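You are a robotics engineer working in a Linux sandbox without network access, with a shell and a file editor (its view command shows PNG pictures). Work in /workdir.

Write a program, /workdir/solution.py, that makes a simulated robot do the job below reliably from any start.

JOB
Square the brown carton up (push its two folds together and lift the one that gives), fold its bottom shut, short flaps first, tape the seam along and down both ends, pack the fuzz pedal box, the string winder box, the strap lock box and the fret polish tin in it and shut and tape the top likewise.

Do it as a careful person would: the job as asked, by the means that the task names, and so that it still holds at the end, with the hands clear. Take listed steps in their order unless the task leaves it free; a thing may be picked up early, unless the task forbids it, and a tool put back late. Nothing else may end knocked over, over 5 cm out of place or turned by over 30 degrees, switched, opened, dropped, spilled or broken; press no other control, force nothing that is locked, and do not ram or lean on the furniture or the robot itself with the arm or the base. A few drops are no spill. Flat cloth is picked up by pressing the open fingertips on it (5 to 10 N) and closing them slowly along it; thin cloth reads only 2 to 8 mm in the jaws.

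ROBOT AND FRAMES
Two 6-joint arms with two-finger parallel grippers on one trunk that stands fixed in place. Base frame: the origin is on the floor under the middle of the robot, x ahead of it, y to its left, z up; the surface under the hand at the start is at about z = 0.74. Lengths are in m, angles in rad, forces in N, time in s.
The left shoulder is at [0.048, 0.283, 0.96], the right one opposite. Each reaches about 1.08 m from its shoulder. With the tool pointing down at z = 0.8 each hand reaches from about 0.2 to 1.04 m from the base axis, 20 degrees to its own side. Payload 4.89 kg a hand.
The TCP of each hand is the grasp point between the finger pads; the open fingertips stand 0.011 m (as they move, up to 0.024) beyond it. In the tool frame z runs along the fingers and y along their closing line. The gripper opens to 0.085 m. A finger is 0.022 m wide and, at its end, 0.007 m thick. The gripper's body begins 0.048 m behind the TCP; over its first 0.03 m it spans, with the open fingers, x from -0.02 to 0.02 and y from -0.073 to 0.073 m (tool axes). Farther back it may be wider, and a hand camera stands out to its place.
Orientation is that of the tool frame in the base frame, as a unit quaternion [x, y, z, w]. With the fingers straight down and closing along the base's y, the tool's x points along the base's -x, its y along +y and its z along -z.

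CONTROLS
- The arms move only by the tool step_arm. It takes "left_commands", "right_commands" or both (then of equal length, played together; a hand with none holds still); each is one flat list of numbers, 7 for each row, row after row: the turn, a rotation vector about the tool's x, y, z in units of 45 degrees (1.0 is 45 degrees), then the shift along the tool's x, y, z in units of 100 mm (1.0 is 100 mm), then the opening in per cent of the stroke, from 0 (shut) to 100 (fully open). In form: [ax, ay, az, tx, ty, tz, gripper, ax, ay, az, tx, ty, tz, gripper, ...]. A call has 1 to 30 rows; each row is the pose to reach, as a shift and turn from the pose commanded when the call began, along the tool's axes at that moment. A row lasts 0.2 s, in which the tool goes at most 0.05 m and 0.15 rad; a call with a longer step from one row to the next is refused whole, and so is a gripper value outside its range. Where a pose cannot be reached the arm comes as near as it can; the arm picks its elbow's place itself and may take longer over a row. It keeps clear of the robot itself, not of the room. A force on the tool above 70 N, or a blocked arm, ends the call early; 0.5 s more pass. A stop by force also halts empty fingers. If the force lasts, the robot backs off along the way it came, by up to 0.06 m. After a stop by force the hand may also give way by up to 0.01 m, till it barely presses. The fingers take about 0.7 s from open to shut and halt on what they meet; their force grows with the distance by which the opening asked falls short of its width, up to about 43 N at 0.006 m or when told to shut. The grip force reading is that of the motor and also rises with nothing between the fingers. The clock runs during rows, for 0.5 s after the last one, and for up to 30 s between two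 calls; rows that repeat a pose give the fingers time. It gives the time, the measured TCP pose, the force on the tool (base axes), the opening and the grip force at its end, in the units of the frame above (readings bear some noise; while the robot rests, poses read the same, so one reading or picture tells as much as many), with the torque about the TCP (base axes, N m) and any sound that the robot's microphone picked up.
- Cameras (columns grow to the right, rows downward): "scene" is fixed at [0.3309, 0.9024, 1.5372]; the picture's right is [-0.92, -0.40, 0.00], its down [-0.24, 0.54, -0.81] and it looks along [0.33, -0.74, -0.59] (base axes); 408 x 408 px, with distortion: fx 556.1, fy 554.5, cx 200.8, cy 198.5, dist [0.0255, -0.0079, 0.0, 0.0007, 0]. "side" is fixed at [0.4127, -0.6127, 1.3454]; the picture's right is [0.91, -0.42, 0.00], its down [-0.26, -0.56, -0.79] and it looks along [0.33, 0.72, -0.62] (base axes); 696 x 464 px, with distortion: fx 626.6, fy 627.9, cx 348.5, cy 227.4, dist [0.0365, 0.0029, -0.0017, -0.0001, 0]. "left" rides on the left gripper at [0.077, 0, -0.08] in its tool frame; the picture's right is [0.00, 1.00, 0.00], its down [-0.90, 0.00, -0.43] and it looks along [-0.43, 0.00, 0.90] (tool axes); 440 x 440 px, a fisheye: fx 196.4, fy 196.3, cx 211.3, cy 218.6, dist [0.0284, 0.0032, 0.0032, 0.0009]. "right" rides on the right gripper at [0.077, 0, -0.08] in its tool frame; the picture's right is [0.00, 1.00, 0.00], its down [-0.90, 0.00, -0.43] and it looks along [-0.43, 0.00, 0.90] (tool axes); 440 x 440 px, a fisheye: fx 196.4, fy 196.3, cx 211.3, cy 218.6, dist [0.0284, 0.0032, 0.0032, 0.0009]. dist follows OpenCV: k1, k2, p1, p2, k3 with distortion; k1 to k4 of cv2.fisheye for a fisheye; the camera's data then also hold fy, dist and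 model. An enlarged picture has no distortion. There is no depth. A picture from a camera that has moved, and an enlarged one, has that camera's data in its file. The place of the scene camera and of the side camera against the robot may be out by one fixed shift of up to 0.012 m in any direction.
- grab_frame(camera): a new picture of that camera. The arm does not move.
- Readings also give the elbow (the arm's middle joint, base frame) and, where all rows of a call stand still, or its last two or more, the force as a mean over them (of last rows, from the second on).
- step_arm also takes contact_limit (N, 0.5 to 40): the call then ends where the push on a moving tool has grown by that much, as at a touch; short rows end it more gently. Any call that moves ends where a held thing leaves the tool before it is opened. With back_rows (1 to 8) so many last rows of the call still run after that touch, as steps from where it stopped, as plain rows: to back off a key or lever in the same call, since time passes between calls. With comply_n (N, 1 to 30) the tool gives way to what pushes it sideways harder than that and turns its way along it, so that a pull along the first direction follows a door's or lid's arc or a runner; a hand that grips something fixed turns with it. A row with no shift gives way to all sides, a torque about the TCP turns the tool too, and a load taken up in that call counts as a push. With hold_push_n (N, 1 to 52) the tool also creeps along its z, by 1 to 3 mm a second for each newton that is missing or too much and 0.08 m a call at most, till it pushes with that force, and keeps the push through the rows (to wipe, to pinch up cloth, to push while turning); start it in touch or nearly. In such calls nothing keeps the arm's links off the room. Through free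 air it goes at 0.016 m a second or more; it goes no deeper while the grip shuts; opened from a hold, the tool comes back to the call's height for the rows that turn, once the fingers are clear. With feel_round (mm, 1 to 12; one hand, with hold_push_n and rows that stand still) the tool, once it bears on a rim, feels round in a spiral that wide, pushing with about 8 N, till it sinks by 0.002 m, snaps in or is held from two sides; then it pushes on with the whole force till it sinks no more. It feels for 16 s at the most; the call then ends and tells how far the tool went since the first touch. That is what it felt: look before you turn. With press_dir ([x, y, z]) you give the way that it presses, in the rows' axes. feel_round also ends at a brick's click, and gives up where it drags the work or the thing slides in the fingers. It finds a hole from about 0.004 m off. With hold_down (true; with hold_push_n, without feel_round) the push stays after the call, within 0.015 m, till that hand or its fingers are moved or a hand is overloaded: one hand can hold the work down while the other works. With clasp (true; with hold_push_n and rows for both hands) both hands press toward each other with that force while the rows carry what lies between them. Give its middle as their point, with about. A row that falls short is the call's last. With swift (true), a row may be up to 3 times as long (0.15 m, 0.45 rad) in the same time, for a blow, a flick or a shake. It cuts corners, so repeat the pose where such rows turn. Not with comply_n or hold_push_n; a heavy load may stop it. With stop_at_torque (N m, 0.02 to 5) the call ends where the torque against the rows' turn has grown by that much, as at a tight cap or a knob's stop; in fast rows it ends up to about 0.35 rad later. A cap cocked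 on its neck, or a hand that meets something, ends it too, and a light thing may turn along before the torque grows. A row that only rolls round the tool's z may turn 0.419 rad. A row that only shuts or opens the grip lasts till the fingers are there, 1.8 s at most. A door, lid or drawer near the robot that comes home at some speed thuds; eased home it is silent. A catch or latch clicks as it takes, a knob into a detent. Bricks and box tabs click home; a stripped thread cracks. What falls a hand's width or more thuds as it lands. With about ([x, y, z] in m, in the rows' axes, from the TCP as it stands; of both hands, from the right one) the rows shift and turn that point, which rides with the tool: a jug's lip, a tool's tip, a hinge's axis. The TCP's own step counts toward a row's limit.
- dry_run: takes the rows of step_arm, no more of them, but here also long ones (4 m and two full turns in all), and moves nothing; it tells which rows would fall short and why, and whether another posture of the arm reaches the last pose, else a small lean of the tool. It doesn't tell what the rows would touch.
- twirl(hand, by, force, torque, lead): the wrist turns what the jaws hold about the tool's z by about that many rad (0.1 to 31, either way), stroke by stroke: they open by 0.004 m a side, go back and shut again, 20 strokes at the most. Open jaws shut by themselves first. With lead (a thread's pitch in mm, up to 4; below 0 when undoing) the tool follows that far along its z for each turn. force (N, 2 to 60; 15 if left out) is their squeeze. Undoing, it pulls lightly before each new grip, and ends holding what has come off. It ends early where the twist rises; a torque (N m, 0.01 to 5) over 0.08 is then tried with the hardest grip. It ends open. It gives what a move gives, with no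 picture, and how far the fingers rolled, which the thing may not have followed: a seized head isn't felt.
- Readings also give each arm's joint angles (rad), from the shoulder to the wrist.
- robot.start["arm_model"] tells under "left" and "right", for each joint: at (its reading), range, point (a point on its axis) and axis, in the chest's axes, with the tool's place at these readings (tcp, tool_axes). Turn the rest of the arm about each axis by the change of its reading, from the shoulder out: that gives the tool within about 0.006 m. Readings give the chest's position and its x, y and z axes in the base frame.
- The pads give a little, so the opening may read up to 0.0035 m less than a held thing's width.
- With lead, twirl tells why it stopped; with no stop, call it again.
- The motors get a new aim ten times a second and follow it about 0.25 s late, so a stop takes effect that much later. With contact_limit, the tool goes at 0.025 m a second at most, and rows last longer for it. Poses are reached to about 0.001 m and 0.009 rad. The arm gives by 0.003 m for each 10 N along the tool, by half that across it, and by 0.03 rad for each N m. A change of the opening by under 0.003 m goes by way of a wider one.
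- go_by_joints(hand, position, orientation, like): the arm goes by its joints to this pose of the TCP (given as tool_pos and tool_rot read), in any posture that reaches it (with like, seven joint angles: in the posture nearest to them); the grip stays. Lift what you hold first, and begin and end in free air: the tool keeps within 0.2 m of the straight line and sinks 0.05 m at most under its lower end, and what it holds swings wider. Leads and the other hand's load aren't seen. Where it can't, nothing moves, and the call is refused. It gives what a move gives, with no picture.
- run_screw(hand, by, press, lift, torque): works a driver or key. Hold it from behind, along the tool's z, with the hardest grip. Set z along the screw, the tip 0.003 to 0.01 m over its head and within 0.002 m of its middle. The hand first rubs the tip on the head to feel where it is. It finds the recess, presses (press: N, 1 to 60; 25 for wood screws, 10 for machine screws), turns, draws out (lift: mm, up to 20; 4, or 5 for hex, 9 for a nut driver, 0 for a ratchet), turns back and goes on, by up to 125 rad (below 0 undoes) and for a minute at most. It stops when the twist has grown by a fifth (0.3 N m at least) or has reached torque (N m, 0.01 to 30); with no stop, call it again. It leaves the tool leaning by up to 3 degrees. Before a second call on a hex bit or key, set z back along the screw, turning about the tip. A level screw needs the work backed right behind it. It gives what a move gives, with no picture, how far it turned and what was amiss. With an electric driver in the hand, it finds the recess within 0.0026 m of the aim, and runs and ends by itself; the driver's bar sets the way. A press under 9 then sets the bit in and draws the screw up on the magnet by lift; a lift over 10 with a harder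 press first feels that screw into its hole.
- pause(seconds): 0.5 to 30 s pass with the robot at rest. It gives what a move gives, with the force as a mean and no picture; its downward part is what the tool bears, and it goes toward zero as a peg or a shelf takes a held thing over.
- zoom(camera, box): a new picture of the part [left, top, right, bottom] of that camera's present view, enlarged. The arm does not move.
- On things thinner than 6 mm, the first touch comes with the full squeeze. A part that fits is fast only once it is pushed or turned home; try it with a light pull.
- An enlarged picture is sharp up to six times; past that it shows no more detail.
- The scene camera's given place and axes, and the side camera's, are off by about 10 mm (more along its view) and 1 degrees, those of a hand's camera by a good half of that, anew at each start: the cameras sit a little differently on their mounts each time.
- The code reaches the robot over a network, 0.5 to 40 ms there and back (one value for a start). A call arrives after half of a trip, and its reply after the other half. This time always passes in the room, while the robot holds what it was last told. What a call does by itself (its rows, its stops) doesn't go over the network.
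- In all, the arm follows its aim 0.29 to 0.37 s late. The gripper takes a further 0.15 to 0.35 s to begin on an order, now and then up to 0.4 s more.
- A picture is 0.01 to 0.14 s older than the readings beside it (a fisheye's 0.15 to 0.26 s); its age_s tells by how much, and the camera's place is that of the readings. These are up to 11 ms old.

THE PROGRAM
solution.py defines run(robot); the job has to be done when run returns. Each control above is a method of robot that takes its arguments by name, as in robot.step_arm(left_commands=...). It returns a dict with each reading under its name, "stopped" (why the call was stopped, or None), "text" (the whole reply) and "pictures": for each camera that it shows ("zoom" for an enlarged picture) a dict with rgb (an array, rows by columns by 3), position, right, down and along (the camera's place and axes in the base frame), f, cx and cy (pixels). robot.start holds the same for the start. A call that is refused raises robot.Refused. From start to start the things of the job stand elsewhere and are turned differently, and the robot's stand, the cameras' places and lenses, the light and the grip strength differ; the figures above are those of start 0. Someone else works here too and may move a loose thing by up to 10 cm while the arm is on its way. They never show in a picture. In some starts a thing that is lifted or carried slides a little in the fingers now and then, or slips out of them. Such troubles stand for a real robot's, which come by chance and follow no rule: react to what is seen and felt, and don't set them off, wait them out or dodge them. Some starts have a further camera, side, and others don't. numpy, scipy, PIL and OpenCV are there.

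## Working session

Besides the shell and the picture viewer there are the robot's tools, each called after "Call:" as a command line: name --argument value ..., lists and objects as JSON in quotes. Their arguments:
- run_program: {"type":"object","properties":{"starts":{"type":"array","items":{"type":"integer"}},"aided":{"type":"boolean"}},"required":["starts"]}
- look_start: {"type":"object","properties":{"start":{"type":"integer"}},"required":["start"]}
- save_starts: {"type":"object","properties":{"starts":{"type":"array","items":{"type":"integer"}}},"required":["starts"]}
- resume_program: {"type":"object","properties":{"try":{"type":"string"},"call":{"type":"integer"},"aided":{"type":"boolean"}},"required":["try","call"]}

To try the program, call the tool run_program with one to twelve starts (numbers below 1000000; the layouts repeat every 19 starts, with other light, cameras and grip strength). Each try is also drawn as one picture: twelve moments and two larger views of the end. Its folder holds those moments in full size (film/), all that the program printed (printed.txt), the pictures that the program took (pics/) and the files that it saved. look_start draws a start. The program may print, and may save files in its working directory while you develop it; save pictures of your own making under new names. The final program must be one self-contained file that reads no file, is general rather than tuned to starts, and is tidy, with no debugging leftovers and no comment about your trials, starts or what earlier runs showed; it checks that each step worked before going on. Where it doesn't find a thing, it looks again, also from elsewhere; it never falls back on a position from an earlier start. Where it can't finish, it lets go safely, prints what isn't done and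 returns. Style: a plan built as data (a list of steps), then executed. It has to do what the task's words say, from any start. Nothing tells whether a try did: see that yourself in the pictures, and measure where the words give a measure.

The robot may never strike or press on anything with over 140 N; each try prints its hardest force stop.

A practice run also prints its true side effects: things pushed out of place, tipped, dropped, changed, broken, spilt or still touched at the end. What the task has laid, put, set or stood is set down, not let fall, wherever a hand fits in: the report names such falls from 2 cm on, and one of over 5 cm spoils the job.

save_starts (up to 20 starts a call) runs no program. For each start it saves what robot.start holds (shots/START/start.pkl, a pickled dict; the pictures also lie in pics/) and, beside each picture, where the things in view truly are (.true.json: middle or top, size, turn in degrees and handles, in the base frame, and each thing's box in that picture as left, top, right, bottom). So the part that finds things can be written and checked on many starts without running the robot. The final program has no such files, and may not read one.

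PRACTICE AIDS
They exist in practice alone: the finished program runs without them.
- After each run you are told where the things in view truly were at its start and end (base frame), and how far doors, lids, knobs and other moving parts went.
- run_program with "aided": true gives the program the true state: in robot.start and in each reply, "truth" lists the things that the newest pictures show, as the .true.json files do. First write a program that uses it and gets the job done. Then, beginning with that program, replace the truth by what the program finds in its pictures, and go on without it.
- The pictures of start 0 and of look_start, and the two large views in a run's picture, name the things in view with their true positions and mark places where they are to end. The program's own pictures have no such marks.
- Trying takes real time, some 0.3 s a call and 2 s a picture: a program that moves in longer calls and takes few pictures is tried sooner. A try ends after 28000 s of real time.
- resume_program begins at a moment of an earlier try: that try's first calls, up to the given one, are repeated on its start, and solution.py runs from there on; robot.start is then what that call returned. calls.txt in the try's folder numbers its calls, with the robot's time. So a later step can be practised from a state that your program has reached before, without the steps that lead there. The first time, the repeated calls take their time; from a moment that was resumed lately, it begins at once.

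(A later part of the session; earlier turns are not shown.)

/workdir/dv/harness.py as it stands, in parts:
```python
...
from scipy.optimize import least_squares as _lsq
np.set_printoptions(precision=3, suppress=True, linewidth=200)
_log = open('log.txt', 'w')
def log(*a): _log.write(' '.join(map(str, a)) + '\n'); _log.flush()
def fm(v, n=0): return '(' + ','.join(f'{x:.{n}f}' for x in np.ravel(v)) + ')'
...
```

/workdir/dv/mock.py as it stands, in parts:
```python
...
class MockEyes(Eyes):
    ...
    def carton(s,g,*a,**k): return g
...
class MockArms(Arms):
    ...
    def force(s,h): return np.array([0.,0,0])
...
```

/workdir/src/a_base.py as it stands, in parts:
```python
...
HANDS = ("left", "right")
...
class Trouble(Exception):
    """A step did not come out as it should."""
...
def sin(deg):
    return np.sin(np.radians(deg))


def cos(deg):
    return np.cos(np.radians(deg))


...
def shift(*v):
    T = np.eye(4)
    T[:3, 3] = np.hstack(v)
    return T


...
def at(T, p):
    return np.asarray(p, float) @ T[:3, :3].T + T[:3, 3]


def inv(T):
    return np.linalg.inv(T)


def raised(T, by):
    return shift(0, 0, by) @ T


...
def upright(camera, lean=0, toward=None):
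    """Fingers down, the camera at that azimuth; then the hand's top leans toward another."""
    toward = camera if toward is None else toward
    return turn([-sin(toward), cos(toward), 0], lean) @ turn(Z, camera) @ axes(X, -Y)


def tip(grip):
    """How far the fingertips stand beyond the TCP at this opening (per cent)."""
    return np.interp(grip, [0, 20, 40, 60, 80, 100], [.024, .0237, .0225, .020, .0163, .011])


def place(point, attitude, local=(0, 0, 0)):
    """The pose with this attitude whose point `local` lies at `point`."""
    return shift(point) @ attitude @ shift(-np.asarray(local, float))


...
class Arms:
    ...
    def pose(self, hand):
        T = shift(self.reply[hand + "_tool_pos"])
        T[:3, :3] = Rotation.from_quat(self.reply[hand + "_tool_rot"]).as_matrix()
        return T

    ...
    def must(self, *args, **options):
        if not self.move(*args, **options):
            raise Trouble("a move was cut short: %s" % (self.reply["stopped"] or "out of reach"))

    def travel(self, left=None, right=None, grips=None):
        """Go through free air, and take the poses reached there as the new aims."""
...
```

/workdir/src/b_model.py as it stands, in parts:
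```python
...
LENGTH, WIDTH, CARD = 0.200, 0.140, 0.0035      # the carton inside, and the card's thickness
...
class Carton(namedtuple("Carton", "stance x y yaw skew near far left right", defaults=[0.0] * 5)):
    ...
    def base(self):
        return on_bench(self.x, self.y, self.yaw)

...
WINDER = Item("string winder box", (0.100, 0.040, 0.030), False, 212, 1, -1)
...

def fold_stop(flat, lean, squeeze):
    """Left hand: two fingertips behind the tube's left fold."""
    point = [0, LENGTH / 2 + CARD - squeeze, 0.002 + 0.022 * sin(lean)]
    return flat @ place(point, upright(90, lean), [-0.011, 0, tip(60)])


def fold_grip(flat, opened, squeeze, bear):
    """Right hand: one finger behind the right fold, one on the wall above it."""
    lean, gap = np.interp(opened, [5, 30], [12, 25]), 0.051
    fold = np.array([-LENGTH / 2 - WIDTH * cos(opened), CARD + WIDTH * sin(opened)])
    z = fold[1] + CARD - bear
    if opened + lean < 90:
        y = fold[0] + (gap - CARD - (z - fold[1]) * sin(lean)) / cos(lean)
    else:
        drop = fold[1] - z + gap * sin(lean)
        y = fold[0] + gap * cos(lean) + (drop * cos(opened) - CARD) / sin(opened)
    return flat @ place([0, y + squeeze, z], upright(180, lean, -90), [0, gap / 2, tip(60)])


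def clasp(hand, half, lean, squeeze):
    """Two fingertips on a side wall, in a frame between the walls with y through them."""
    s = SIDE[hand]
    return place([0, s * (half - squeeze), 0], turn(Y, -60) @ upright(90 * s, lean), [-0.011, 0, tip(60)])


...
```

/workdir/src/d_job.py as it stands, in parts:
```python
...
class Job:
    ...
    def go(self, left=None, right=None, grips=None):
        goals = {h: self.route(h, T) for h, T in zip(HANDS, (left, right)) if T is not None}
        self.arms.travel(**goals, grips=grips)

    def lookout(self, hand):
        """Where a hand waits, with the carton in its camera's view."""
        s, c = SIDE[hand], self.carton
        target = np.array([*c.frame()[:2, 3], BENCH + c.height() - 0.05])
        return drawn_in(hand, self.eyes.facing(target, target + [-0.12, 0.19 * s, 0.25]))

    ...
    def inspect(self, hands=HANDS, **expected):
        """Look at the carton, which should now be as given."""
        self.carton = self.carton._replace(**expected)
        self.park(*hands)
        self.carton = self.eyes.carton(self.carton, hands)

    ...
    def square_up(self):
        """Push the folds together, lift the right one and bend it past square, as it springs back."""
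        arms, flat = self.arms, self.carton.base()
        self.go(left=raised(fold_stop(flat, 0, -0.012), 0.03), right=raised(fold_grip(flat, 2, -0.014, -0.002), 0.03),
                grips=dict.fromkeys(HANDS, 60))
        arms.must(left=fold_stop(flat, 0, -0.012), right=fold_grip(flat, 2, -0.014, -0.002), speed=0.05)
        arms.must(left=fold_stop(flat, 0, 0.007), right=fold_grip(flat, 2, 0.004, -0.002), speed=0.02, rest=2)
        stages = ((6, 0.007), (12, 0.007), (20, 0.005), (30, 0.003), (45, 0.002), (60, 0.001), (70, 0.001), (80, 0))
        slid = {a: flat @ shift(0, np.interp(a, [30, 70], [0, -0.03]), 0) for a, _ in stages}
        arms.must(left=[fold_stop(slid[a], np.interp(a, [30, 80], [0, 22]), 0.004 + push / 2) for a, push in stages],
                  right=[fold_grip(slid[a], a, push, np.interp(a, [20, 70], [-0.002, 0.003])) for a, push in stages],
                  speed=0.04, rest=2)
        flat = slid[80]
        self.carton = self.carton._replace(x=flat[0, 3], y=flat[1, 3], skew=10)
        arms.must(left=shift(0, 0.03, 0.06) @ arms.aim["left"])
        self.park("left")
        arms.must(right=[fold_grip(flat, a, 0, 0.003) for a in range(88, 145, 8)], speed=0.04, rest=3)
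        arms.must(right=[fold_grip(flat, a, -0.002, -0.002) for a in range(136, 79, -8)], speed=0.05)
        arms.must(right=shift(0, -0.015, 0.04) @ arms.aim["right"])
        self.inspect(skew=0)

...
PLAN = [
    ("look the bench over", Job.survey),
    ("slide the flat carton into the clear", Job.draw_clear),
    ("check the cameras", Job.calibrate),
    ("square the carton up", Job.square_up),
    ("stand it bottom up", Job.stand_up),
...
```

```bash
cd /workdir && for n in 007 008 009; do d=$(ls -d runs/$n*); echo == $d; f=$d/log.txt; sed 's/red tape gun.*//' $f | sed -E 's/ M\([^)]*\)//g; s/ e[0-9.]+\/[0-9.]+//g' | grep -v '>>' | cut -c1-130 | { [ $n = 007 ] && tail -n +15 | head -24 || head -30; } ; done; sed -n '/^def run/,$p' runs/006_start0/solution.py | head -14;  sed -n '/^def run/,$p' runs/008_start0/solution.py | head -20
```

```text
== runs/007_start0
[8] push  l:(767,88,767) F(-1.0,60.4,5.2) g0 r:(765,-214,779) F(-1.1,-59.2,5.3) g86
   TRUTH baW=173 leW=7 riW=7
   TRUTH C@[0.766, -0.014, 0.742],y-90.0,t0 babo=0 bato=0 baW=173 frto=0 lebo=0 leto=0 leW=7 ribo=-0 rito=-0 riW=7
== runs/008_start0 runs/008_start5 runs/008_start9
== runs/009_start0
[1] over  l:(765,91,866) F(1.0,-0.3,-0.7) g0 r:(763,-285,885) F(0.7,-0.7,-0.2) g0
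[2] down  l:(763,92,766) F(1.0,0.2,-0.3) g0 r:(762,-286,768) F(0.2,-0.3,0.3) g0
[3] in  l:(764,81,765) F(-1.7,17.5,1.9) g0 r:(763,-274,769) F(-0.4,-18.0,4.2) g0
   TRUTH C@[0.764, -0.026, 0.742],y-90.0,t0 babo=0 baW=178 frto=0 lebo=0 leto=0 leW=2 ribo=-0 rito=-0 riW=2 
[5] push  l:(763,78,765) F(0.9,12.2,2.8) g0 r:(763,-270,784) F(-0.7,-11.2,0.6) g0
   TRUTH riW=2
[6] push  l:(764,78,765) F(-1.7,17.2,2.2) g0 r:(764,-270,785) F(0.2,-17.2,0.6) g0
   TRUTH riW=2
[7] push  l:(764,78,765) F(-1.9,20.3,3.1) g0 r:(764,-268,785) F(-0.6,-20.7,1.7) g0
   TRUTH riW=7
[8] lift  l:(764,78,765) F(1.0,13.2,1.4) g0 r:(763,-263,809) F(-0.2,-13.3,1.5) g0
   TRUTH C@[0.764, -0.03, 0.742],y-90.0,t0 babo=0 bato=0 baW=163 lebo=0 leto=0 leW=17 ribo=-0 rito=-0 riW=17 
[9] lift  l:(764,80,766) F(0.0,5.9,3.5) g0 r:(764,-255,835) F(0.3,-5.8,1.5) g0
   TRUTH C@[0.764, -0.03, 0.742],y-89.0,t0 babo=0 bato=0 baW=151 frto=0 lebo=0 leto=0 leW=29 ribo=-0 rito=-0 riW=29
[10] lift  l:(764,82,766) F(-2.4,5.7,4.4) g0 r:(764,-235,864) F(-0.3,-4.3,1.5) g0
   TRUTH C@[0.764, -0.03, 0.742],y-89.0,t0 babo=0 bato=0 baW=136 frto=0 lebo=0 leto=0 leW=44 ribo=-0 rito=-0 riW=44
[11] lift  l:(764,83,767) F(-1.8,8.8,5.7) g0 r:(763,-207,887) F(-1.0,-6.3,5.8) g0
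   TRUTH C@[0.764, -0.03, 0.742],y-90.0,t0 babo=0 bato=0 baW=121 frto=0 lebo=0 leto=0 leW=59 ribo=-0 rito=-0 riW=59
[13] off  r:(762,-265,884) F(-0.3,0.6,-0.3) g0
   TRUTH C@[0.764, -0.032, 0.742],y-90.0,t0 babo=0 baW=162 frbo=0 frto=0 lebo=0 leto=0 leW=18 ribo=-0 rito=-0 riW=18
   TRUTH C@[0.764, -0.032, 0.742],y-90.0,t0 babo=0 baW=162 frbo=0 frto=0 lebo=0 leto=0 leW=18 ribo=-0 rito=-0 riW=18
def run(robot):
    b=Bot(robot)
    C=pose([0.763,-0.03,0.74])
    def L(y,z,a=0): return C@tool([0,y,z],frame([0,-np.sin(rad(a)),-np.cos(rad(a))],Y),[0,-0.007,tip(0)])
    def R(y,z,a,g=100):
        Rr=frame([0,np.sin(rad(a)),-np.cos(rad(a))],Y)
        return C@tool([0,y,z],Rr,[0,-0.0425*g/100,tip(g)])
    b.move('over',left=L(0.112,0.1),right=R(-0.252,0.12,20),gl=0)
    b.move('down',left=L(0.112,0.001),right=R(-0.252,0.004,20),v=0.02)
    b.move('in',left=L(0.102,0.001),v=0.004)
    b.move('in',right=R(-0.215,0.004,20),v=0.002,contact_limit=8)
    b.tell('right'); b.zoomat('left',[0.763,0.07,0.745],60)
    y0=at(inv(C)@b.T['right'],[0,-0.0425,tip(100)])[1]; print('y0',y0)
    b.move('push',right=R(y0+0.003,0.004,20),v=0.002);b.tell()
def run(robot):
    b=Bot(robot)
    tr={t['name']:t for t in robot.start['truth']}
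    c=tr['brown carton inside']; 
    C=pose([c['top'][0],c['top'][1],0.74],rot(Z,c['yaw']+90))@shift(0.045,0,0)
    aL,aR={-0.03:(0,0),-0.08:(-15,-10),-0.13:(0,-10)}[c['top'][1]]
    print(aL,aR)
    def L(y,z,a=0): return C@tool([0,y,z],frame([0,-np.sin(rad(a)),-np.cos(rad(a))],Y),[0,-0.007,tip(0)])
    def R(y,z,a,g=0):
        Rr=frame([0,np.sin(rad(a)),-np.cos(rad(a))],Y)
        return C@tool([0,y,z],Rr,[0,0.007,tip(g)])
    zl=0.001+max(0,-0.014*np.sin(rad(aL)))*0; zr=0.002
    b.move('over',left=L(0.112,0.1,aL),right=R(-0.252,0.12,aR),gl=0,gr=0)
    b.move('down',left=L(0.112,zl,aL),right=R(-0.252,zr,aR),v=0.02)
    b.move('in',left=L(0.095,zl,aL),right=R(-0.235,zr,aR),v=0.003)
    b.tell('right')
    for k in range(1,14):
        b.move('push',left=L(0.095-0.002*k,zl,aL),right=R(-0.235+0.002*k,zr+0.012,aR),v=0.004);b.tell(keys=('right wall',))
        if b.force('right')[1]<-58 or [t for t in b.o['truth'] if 'wall' in t['name'] and 4<t['now']<176]: break
    b.zoomat('left',at(C,[0,0.1,0.005]),60); b.zoomat('right',at(C,[0,-0.24,0.015]),60)sed: read error on runs/008_start0: Is a directory
```

```bash
cd /workdir && for d in runs/008_*; do echo == $d; f=$d/log.txt; head -1 $f; sed 's/red tape gun.*//' $f | sed -E 's/ M\([^)]*\)//g; s/ e[0-9.]+\/[0-9.]+//g' | grep -v '>>' | cut -c1-130 | tail -5; done;  sed -n '/^def run/,$p' runs/009_start0/solution.py | head -16; ls -la --time-style=full-iso runs/008_*/calls.txt runs/008_*/solution.py | cut -c30-; tail -1 runs/008_*/calls.txt 2>/dev/null || for d in runs/008_*; do tail -1 $d/calls.txt; done
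```

```text
== runs/008_start0
0 0
   TRUTH riW=2
[13] push  l:(766,75,767) F(-4.5,59.0,9.2) g0 r:(765,-276,780) F(0.0,-57.1,1.9) g0
   TRUTH riW=2
[14] push  l:(766,75,767) F(-1.4,62.9,8.1) g0 r:(766,-275,781) F(-0.5,-60.9,4.8) g0
   TRUTH riW=7
== runs/008_start5
-15 -10
   TRUTH riW=2
[16] push  l:(764,-7,771) F(0.6,3.7,8.3) g0 r:(762,-294,778) F(-0.6,0.1,-1.0) g0
   TRUTH riW=2
[17] push  l:(764,-10,771) F(0.2,4.2,8.2) g0 r:(762,-292,779) F(-0.7,-0.3,0.1) g0
   TRUTH riW=2
== runs/008_start9
0 -10
   TRUTH riW=2
[11] push  l:(766,-28,767) F(-1.8,40.8,7.7) g0 r:(763,-368,780) F(-0.3,-39.0,1.4) g0
   TRUTH riW=2
[12] push  l:(766,-28,767) F(-0.5,42.4,8.4) g0 r:(764,-368,780) F(0.5,-44.5,2.9) g0
   TRUTH riW=5
def run(robot):
    b=Bot(robot)
    C=pose([0.763,-0.03,0.74])
    def L(y,z,a=0): return C@tool([0,y,z+0.014*np.sin(rad(a))],frame([0,-np.sin(rad(a)),-np.cos(rad(a))],Y),[0,-0.007,tip(0)])
    def R(y,z,a,g=0):
        Rr=frame([0,np.sin(rad(a)),-np.cos(rad(a))],Y)
        return C@tool([0,y,z],Rr,[0,0.007,tip(g)])
    aL,aR=9,-10
    zl=-0.001; zr=0.002
    b.move('over',left=L(0.112,0.1,aL),right=R(-0.252,0.12,aR),gl=0,gr=0)
    b.move('down',left=L(0.112,zl,aL),right=R(-0.252,zr,aR),v=0.02)
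    b.move('in',left=L(0.095,zl,aL),right=R(-0.235,zr,aR),v=0.003)
    b.tell('right')
    for k in range(1,14):
        b.move('push',left=L(0.095-0.002*k,zl,aL),right=R(-0.235+0.002*k,zr+0.018,aR),v=0.004);b.tell(keys=('right wall',))
        if b.force('right')[1]<-58 or [t for t in b.o['truth'] if 'wall' in t['name'] and 4<t['now']<176]: break
 1970-01-01 00:00:00.000000000 +0000 runs/008_start0/calls.txt
 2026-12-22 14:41:19.991825641 +0000 runs/008_start0/solution.py
 1970-01-01 00:00:00.000000000 +0000 runs/008_start5/calls.txt
 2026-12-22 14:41:27.405514624 +0000 runs/008_start5/solution.py
 1970-01-01 00:00:00.000000000 +0000 runs/008_start9/calls.txt
 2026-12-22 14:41:23.082279472 +0000 runs/008_start9/solution.py
18 16.6 s zoom
21 20.9 s zoom
16 16.0 s zoom
```

```bash
cd /workdir && python3 - <<'E'
s=open('src/b_model.py').read()
a=s.index('def fold_stop'); b=s.index('def fold_grip')
s=s[:a]+'''def fold_stop(flat, opened, squeeze):
    """Left hand: a shut fingertip behind the left fold; at first it bears on the lower layer alone."""
    lean, climb = np.interp(opened, [45, 85], [9, 33]), np.interp(opened, [50, 80], [0, 0.015])
    y = LENGTH / 2 + CARD * sin(opened) - climb * cos(opened) - squeeze
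    return flat @ place([0, y, climb + 0.014 * sin(lean) - 0.001], upright(180, lean, 90), [0, -0.007, tip(0)])


'''+s[b:]
s=s.replace("y = fold[0] + (gap - CARD - (z - fold[1]) * sin(lean)) / cos(lean)","y = fold[0] + (gap - CARD * sin(opened + lean) - (z - fold[1]) * sin(lean)) / cos(lean)")
open('src/b_model.py','w').write(s)
s=open('src/d_job.py').read()
a=s.index('        self.go(left=raised(fold_stop'); b=s.index('        flat = slid[80]')
s=s[:a]+'''        wide = {"left": fold_stop(flat, 2, -0.012), "right": fold_grip(flat, 2, -0.012, -0.002)}
        self.go(**{h: raised(wide[h], 0.03) for h in HANDS}, grips={"left": 0, "right": 60})
        arms.must(**wide, speed=0.05)
        for opened, push in ((2, 0.006), (6, 0.008), (9, 0.011), (9, 0.014), (18, 0.011), (30, 0.005)):
            arms.must(left=fold_stop(flat, opened, push), right=fold_grip(flat, opened, push, -0.002), speed=0.025, rest=2)
            if DEBUG: log([t['now'] for t in arms.reply['truth'] if 'wall' in t['name']])
        if arms.force("left")[1] > 30:
            raise Trouble("the right fold did not give")
        stages = ((45, 0.003), (60, 0.002), (70, 0.001), (80, 0.001))
        slid = {a: flat @ shift(0, np.interp(a, [30, 70], [0, -0.03]), 0) for a, _ in stages}
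        arms.must(left=[fold_stop(slid[a], a, push) for a, push in stages],
                  right=[fold_grip(slid[a], a, push, np.interp(a, [30, 70], [-0.002, 0.003])) for a, push in stages],
                  speed=0.04, rest=2)
'''+s[b:]
open('src/d_job.py','w').write(s)
s=open('dv/harness.py').read()
s=s.replace("np.set_printoptions","DEBUG = True\nnp.set_printoptions",1)
open('dv/harness.py','w').write(s)
s=open('dv/mock.py').read()
s=s.replace("np.set_printoptions","DEBUG = False\nnp.set_printoptions",1)
open('dv/mock.py','w').write(s)
E
./mk 6 32 3
```

```text
resume 032_start0 call 35
```

Call:
resume_program --try "032_start0" --call 35 --aided true

```text
start 0: the program ran to its end; ended at 113 s after 11 calls; force stops 0; side effects: none; picture: runs/033_start0/film.png
truly, at the start (base frame, m): brown carton middle [0.763, -0.03, 0.742], turned -90.0 degrees; fuzz pedal box middle [0.68, 0.146, 0.761], turned -159.0 degrees; brown carton inside top [0.718, -0.03, 0.813], turned -90.0 degrees; string winder box middle [0.904, 0.191, 0.755], turned -164.0 degrees; strap lock box middle [0.656, 0.241, 0.753], turned -92.0 degrees; fret polish tin middle [0.8, 0.198, 0.755], turned -60.0 degrees; bridge saddle middle [0.54, 0.355, 0.749], turned -90.0 degrees; brown carton back bottom flap middle [0.677, -0.17, 0.751], turned to 0.0 degrees (shut 90.0, open 0.0); bass knob middle [0.596, 0.355, 0.749], turned -90.0 degrees; brown carton right bottom flap middle [0.681, -0.2, 0.744], turned to -0.0 degrees (shut 90.0, open 0.0); brown carton back wall middle [0.763, -0.17, 0.751], turned to 178.0 degrees (shut 90.0, open 0.0); brown carton right wall middle [0.763, -0.2, 0.744], turned to 2.0 degrees (shut 90.0, open 0.0); bridge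 saddle middle [0.54, 0.41, 0.749], turned -90.0 degrees; bridge thumb nut middle [0.596, 0.41, 0.75], turned -90.0 degrees; bass knob middle [0.652, 0.41, 0.749], turned -90.0 degrees; red tape gun middle [0.809, -0.373, 0.769], turned 5.0 degrees
truly, at the end (base frame, m): fuzz pedal box middle [0.68, 0.147, 0.761], turned -160.0 degrees; brown carton inside top [0.636, 0.001, 0.814], turned -89.0 degrees; string winder box middle [0.904, 0.191, 0.755], turned -164.0 degrees; strap lock box middle [0.656, 0.241, 0.753], turned -92.0 degrees; fret polish tin middle [0.8, 0.198, 0.755], turned -60.0 degrees; brown carton right wall middle [0.683, -0.168, 0.744], turned to 2.0 degrees (shut 90.0, open 0.0); brown carton back wall middle [0.682, -0.138, 0.751], turned to 178.0 degrees (shut 90.0, open 0.0); brown carton right bottom flap middle [0.601, -0.17, 0.744], turned to -0.2 degrees (shut 90.0, open 0.0); brown carton right top flap middle [0.765, -0.167, 0.744], turned to -0.0 degrees (shut 90.0, open 0.0); brown carton back bottom flap middle [0.596, -0.139, 0.75], turned to 0.5 degrees (shut 90.0, open 0.0); brown carton back top flap middle [0.769, -0.137, 0.75], turned to 0.4 degrees (shut 90.0, open 0.0); brown carton left wall middle [0.68, 0.032, 0.748], turned to 2.0 degrees (shut 90.0, open 0.0); brown carton left bottom flap middle [0.597, 0.031, 0.748], turned to 0.5 degrees (shut 90.0, open 0.0); brown carton left top flap middle [0.762, 0.033, 0.748], turned to 0.5 degrees (shut 90.0, open 0.0); red tape gun middle [0.809, -0.373, 0.769], turned 5.0 degrees; brown carton front bottom flap middle [0.594, 0.0, 0.742], turned to -0.2 degrees (shut 90.0, open 0.0)
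truly, parts that move: brown carton back bottom flap turns from 90 (shut) to 0 (open) degrees: 0 at the start, 0 to 0.5 on the way, 0.5 at the end; brown carton right bottom flap turns from 90 (shut) to 0 (open) degrees: -0 at the start, -0.2 to -0 on the way, -0.2 at the end; brown carton back wall turns from 90 (shut) to 0 (open) degrees: 178 at the start, 178 to 178 on the way, 178 at the end; brown carton right wall turns from 90 (shut) to 0 (open) degrees: 2 at the start, 2 to 2 on the way, 2 at the end; brown carton left bottom flap turns from 90 (shut) to 0 (open) degrees: 0 at the start, 0 to 0.5 on the way, 0.5 at the end; brown carton left wall turns from 90 (shut) to 0 (open) degrees: 2 at the start, 2 to 2 on the way, 2 at the end; brown carton front bottom flap turns from 90 (shut) to 0 (open) degrees: 0 at the start, -0.2 to 0.1 on the way, -0.2 at the end; brown carton right top flap turns from 90 (shut) to 0 (open) degrees: -0 at the start, -0 to -0 on the way, -0 at the end
```

```bash
cd /workdir; ./lg
```

```text
runs/033_start0 46 113.4 s step_arm
== 3 square the carton up (0 s)
[36] square:87 l(677,58,792) F(0.2,0.0,-0.2) g0 r(682,-292,800) F(0.1,-0.6,-0.1) g52
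[37] square:88 l(678,61,765) F(0.2,-0.4,-0.1) g0 r(682,-294,767) F(0.0,0.5,0.7) g52
[38] square:90 l(678,46,766) F(0.1,8.9,1.1) g0 r(681,-280,768) F(0.3,-8.8,-0.1) g52
[2.0, 178.0, 2.0]
[39] square:90 l(679,46,766) F(-0.9,14.6,2.6) g0 r(682,-279,777) F(-0.2,-14.0,0.0) g53
[2.0, 2.0, 178.0]
[40] square:90 l(679,46,766) F(-0.2,20.5,2.5) g0 r(682,-278,784) F(0.1,-21.1,0.5) g54
[2.0, 2.0, 178.0]
[41] square:90 l(679,45,766) F(-1.1,28.6,4.4) g0 r(683,-277,784) F(0.1,-28.3,0.8) g55
[2.0, 2.0, 178.0]
[42] square:90 l(679,46,766) F(-1.6,24.7,4.1) g0 r(682,-276,804) F(0.4,-26.7,2.2) g55
[2.0, 2.0, 178.0]
[43] square:90 l(678,52,766) F(-0.2,20.2,3.5) g0 r(682,-271,828) F(0.4,-24.5,3.9) g54
[2.0, 2.0, 178.0]
[44] square:96 l(678,43,767) F(0.0,51.2,-28.4) g0 r(686,-221,901) F(-0.0,-51.6,27.1) g59
[45] square:101 l(678,70,830) F(-0.2,45.9,-19.6) g0
[46] square:102 l(669,56,980) F(0.4,-0.7,-1.1) g0
    >> heard: thud
    >> stopped in row 10 (right hand): the held thing left the tool; the commanded pose is now the measured one
ion.py", line 466, in park
    self.go(**{h: self.lookout(h) for h in hands})
    ~~~~~~~^^^^^^^^^^^^^^^^^^^^^^^^^^^^^^^^^^^^^^^
  File "solution.py", line 457, in go
    self.arms.travel(**goals, grips=grips)
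    ~~~~~~~~~~~~~~~~^^^^^^^^^^^^^^^^^^^^^^
  File "solution.py", line 243, in travel
    self.must(**ways, grips=grips, speed=0.2, rate=0.7, rest=2)
    ~~~~~~~~~^^^^^^^^^^^^^^^^^^^^^^^^^^^^^^^^^^^^^^^^^^^^^^^^^^
  File "solution.py", line 234, in must
    raise Trouble("a move was cut short: %s" % (self.reply["stopped"] or "out of reach"))
<run_path>.Trouble: a move was cut short: stopped in row 10 (right hand): the held thing left the tool; the commanded pose is now the measured one
```

```bash
cd /workdir && python3 - <<'E'
s=open('src/b_model.py').read()
a=s.index('def fold_grip'); b=s.index('def clasp')
s=s[:a]+'''def fold_push(flat, opened, squeeze):
    """Right hand: the fingers' sides overhang the right fold, so that at first they bear on the upper layer."""
    lean = np.interp(opened, [25, 85], [12, 45])
    reach, proud = WIDTH - squeeze, CARD * max(sin(lean), sin(opened - lean))
    y, z = -LENGTH / 2 - reach * cos(opened) - proud * cos(lean), CARD + reach * sin(opened) + proud * sin(lean)
    return flat @ place([0, y, z], upright(-90, lean, 90), [-0.011, 0, tip(30) - 0.008])


'''+s[b:]
open('src/b_model.py','w').write(s)
s=open('src/d_job.py').read()
a=s.index('        wide = {"left": fold_stop'); b=s.index('        self.inspect(skew=0)')
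s=s[:a]+'''        wide = {"left": fold_stop(flat, 2, -0.012), "right": fold_push(flat, 2, -0.012)}
        self.go(**{h: raised(wide[h], 0.03) for h in HANDS}, grips={"left": 0, "right": 30})
        arms.must(**wide, speed=0.05)
        for opened, push in ((2, 0.006), (6, 0.008), (9, 0.011), (9, 0.014), (18, 0.010), (30, 0.005)):
            arms.must(left=fold_stop(flat, opened, push), right=fold_push(flat, opened, push), speed=0.025, rest=2)
            if DEBUG: log([t['now'] for t in arms.reply['truth'] if 'wall' in t['name']])
        if arms.force("left")[1] > 18:
            raise Trouble("the right fold did not give")
        slid = {a: flat @ shift(0, np.interp(a, [30, 70], [0, -0.03]), 0) for a in (45, 60, 72, 85)}
        arms.must(left=[fold_stop(F, a, 0.002) for a, F in slid.items()],
                  right=[fold_push(F, a, 0.004) for a, F in slid.items()], speed=0.04, rest=2)
        flat = slid[85]
        self.carton = self.carton._replace(x=flat[0, 3], y=flat[1, 3], skew=5)
        arms.travel(left=[shift(0, 0.02, 0.06) @ arms.aim["left"], shift(-0.08, 0.18, 0) @ self.lookout("left")])
        for part in (range(92, 110, 8), range(116, 133, 8), (139, 145)):
            arms.must(right=[fold_push(flat, a, np.interp(a, [100, 125], [0.004, 0.001])) for a in part], speed=0.04, rest=3)
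            if DEBUG: log([t['now'] for t in arms.reply['truth'] if 'wall' in t['name']])
        arms.must(right=[fold_push(flat, a, np.interp(a, [80, 130], [-0.008, 0])) for a in range(136, 70, -8)], speed=0.06)
'''+s[b:]
open('src/d_job.py','w').write(s)
E
python3 dv/mock.py 0,1,7,17 d 3; ./mk 6 32 3
```

```text
calls 263 time 783.5000000000003
resume 032_start0 call 35
```

Call:
resume_program --try "032_start0" --call 35 --aided true

```text
start 0: the program ran to its end; ended at 110 s after 10 calls; force stops 1, the hardest at 75 N; side effects: none; picture: runs/034_start0/film.png
truly, at the start (base frame, m): brown carton middle [0.763, -0.03, 0.742], turned -90.0 degrees; fuzz pedal box middle [0.68, 0.146, 0.761], turned -159.0 degrees; brown carton inside top [0.718, -0.03, 0.813], turned -90.0 degrees; string winder box middle [0.904, 0.191, 0.755], turned -164.0 degrees; strap lock box middle [0.656, 0.241, 0.753], turned -92.0 degrees; fret polish tin middle [0.8, 0.198, 0.755], turned -60.0 degrees; bridge saddle middle [0.54, 0.355, 0.749], turned -90.0 degrees; brown carton back bottom flap middle [0.677, -0.17, 0.751], turned to 0.0 degrees (shut 90.0, open 0.0); bass knob middle [0.596, 0.355, 0.749], turned -90.0 degrees; brown carton right bottom flap middle [0.681, -0.2, 0.744], turned to -0.0 degrees (shut 90.0, open 0.0); brown carton back wall middle [0.763, -0.17, 0.751], turned to 178.0 degrees (shut 90.0, open 0.0); brown carton right wall middle [0.763, -0.2, 0.744], turned to 2.0 degrees (shut 90.0, open 0.0); bridge saddle middle [0.54, 0.41, 0.749], turned -90.0 degrees; bridge thumb nut middle [0.596, 0.41, 0.75], turned -90.0 degrees; bass knob middle [0.652, 0.41, 0.749], turned -90.0 degrees; red tape gun middle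 [0.809, -0.373, 0.769], turned 5.0 degrees
truly, at the end (base frame, m): brown carton middle [0.68, -0.07, 0.742], turned -89.0 degrees; fuzz pedal box middle [0.68, 0.146, 0.761], turned -159.0 degrees; brown carton inside top [0.635, -0.071, 0.813], turned -89.0 degrees; string winder box middle [0.904, 0.191, 0.755], turned -164.0 degrees; strap lock box middle [0.656, 0.241, 0.753], turned -92.0 degrees; fret polish tin middle [0.8, 0.198, 0.755], turned -60.0 degrees; brown carton left wall middle [0.679, -0.037, 0.764], turned to 15.3 degrees (shut 90.0, open 0.0); brown carton left top flap middle [0.761, -0.036, 0.764], turned to 0.0 degrees (shut 90.0, open 0.0); brown carton left bottom flap middle [0.597, -0.039, 0.764], turned to 0.0 degrees (shut 90.0, open 0.0); brown carton back wall middle [0.682, -0.205, 0.783], turned to 164.7 degrees (shut 90.0, open 0.0); brown carton right wall middle [0.682, -0.238, 0.76], turned to 15.3 degrees (shut 90.0, open 0.0); brown carton front top flap middle [0.766, -0.069, 0.742], turned to 0.1 degrees (shut 90.0, open 0.0); brown carton front bottom flap middle [0.593, -0.072, 0.742], turned to 0.1 degrees (shut 90.0, open 0.0); brown carton back top flap middle [0.768, -0.204, 0.783], turned to -0.0 degrees (shut 90.0, open 0.0); brown carton back bottom flap middle [0.596, -0.207, 0.783], turned to -0.0 degrees (shut 90.0, open 0.0); brown carton right top flap middle [0.765, -0.237, 0.76], turned to -0.0 degrees (shut 90.0, open 0.0)
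truly, parts that move: brown carton back bottom flap turns from 90 (shut) to 0 (open) degrees: 0 at the start, 0 to 0 on the way, -0 at the end; brown carton right bottom flap turns from 90 (shut) to 0 (open) degrees: -0 at the start, -0 to -0 on the way, -0 at the end; brown carton back wall turns from 90 (shut) to 0 (open) degrees: 178 at the start, 164.7 to 178 on the way, 164.7 at the end; brown carton right wall turns from 90 (shut) to 0 (open) degrees: 2 at the start, 2 to 15.3 on the way, 15.3 at the end; brown carton left wall turns from 90 (shut) to 0 (open) degrees: 2 at the start, 2 to 15.3 on the way, 15.3 at the end; brown carton left bottom flap turns from 90 (shut) to 0 (open) degrees: 0 at the start, 0 to 0 on the way, 0 at the end; brown carton front bottom flap turns from 90 (shut) to 0 (open) degrees: 0.1 at the start, 0.1 to 0.1 on the way, 0.1 at the end; brown carton left top flap turns from 90 (shut) to 0 (open) degrees: 0 at the start, 0 to 0 on the way, 0 at the end
```

```bash
cd /workdir; ./lg
```

```text
runs/034_start0 45 110.3 s step_arm
== 3 square the carton up (0 s)
[36] square:87 l(676,58,794) F(0.2,-0.1,-0.4) g0 r(682,-322,798) F(0.1,0.3,0.7) g26
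[37] square:87 l(676,58,794) F(-0.1,-0.2,-0.1) g0 r(682,-322,798) F(-0.1,-0.0,0.2) g26
[38] square:88 l(679,61,764) F(0.4,0.7,1.8) g0 r(682,-324,766) F(-0.9,-0.6,0.4) g26
[39] square:90 l(678,46,764) F(0.6,8.3,2.1) g0 r(682,-309,766) F(-0.2,-8.2,4.2) g26
[2.0, 2.0, 178.0]
[40] square:90 l(678,46,764) F(-1.4,13.9,4.5) g0 r(682,-309,773) F(0.4,-15.2,0.5) g26
[2.0, 2.0, 178.0]
[41] square:90 l(679,46,764) F(-1.6,25.5,5.5) g0 r(682,-307,779) F(0.2,-25.3,1.4) g26
[2.0, 2.0, 178.0]
[42] square:90 l(679,46,765) F(-1.5,31.9,6.6) g0 r(682,-308,779) F(0.2,-32.2,1.4) g26
[2.0, 2.0, 178.0]
[43] square:90 l(679,47,764) F(-1.9,21.5,7.1) g0 r(682,-304,800) F(-0.2,-26.5,2.7) g26
[2.1, 2.1, 177.9]
[44] square:90 l(680,51,765) F(-2.1,17.7,6.4) g0 r(682,-296,830) F(0.4,-22.9,4.2) g26
[2.1, 2.1, 177.9]
[45] square:95 l(680,50,764) F(0.1,-1.9,1.4) g0 r(684,-271,890) F(0.5,-1.6,-1.3) g26
    >> stopped in row 11 (right hand): the force on the tool passed its limit at 75 N (the readings are from after the stop); the commanded pose is now the measured one
 File "solution.py", line 520, in square_up
    arms.must(left=[fold_stop(F, a, 0.002) for a, F in slid.items()],
    ~~~~~~~~~^^^^^^^^^^^^^^^^^^^^^^^^^^^^^^^^^^^^^^^^^^^^^^^^^^^^^^^^
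              right=[fold_push(F, a, 0.004) for a, F in slid.items()], speed=0.04, rest=2)
              ^^^^^^^^^^^^^^^^^^^^^^^^^^^^^^^^^^^^^^^^^^^^^^^^^^^^^^^^^^^^^^^^^^^^^^^^^^^^
  File "solution.py", line 234, in must
    raise Trouble("a move was cut short: %s" % (self.reply["stopped"] or "out of reach"))
<run_path>.Trouble: a move was cut short: stopped in row 11 (right hand): the force on the tool passed its limit at 75 N (the readings are from after the stop); the commanded pose is now the measured 
```

```bash
cd /workdir && cat > dv/x1.py <<'E'
def crack_test(self):
    arms, flat = self.arms, self.carton.base()
    w = round(self.items[WINDER][0,3],3)
    zl, zr = {0.904:(.003,.008),0.815:(.003,.006),0.897:(.003,.010),0.858:(.0015,.008),0.89:(.005,.008)}[w]
    log(zl,zr)
    L=lambda sq: flat@place([0,.1-sq,zl],upright(90,8 if zl>.002 else 4),[-.011,0,tip(40)])
    R=lambda sq,up=0: flat@place([0,-.24+sq,zr+up],upright(-90,12),[-.011,0,tip(30)])
    self.go(left=raised(L(-.008),.05),right=raised(R(-.01),.05),grips=dict(left=40,right=30))
    arms.travel(left=raised(L(-.008),.004),right=raised(R(-.01),.004))
    arms.must(left=L(-.008),right=R(-.01),rest=2)
    log('corners',fm(at(inv(flat)@arms.pose('left'),[-.011,0,tip(40)])*1000,1),fm(at(inv(flat)@arms.pose('right'),[-.011,0,tip(30)])*1000,1))
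    for sq,up in [(.005,0),(.005,.018)]+[(s,.018) for s in np.arange(.007,.024,.002)]:
        arms.must(left=L(sq),right=R(sq,up),speed=.025,rest=2)
        th=[t['now'] for t in arms.reply['truth'] if 'wall' in t['name']]; log(th[:1])
        if 4<th[0]<176 or arms.force('left')[1]>58: break
    log('corners',fm(at(inv(flat)@arms.pose('left'),[-.011,0,tip(40)])*1000,1),fm(at(inv(flat)@arms.pose('right'),[-.011,0,tip(30)])*1000,1))
    for a,sq in((18,.006),(30,.003),(45,.002)):
        arms.must(left=L(sq),right=R(sq+.14*(1-cos(a)),.14*sin(a)-.005),speed=.03,rest=2); log([t['now'] for t in arms.reply['truth'] if 'wall' in t['name']][:1])
    arms.must(right=[R(sq+.14*(1-cos(a)),.14*sin(a)-.005) for a,sq in((35,-.002),(25,-.004),(15,-.008),(15,-.02))],speed=.04,rest=2); log([t['now'] for t in arms.reply['truth'] if 'wall' in t['name']][:1])
PLAN[1]=('crack',crack_test)
E
X=dv/x1.py ./mk 1
```

```text
(no output)
```

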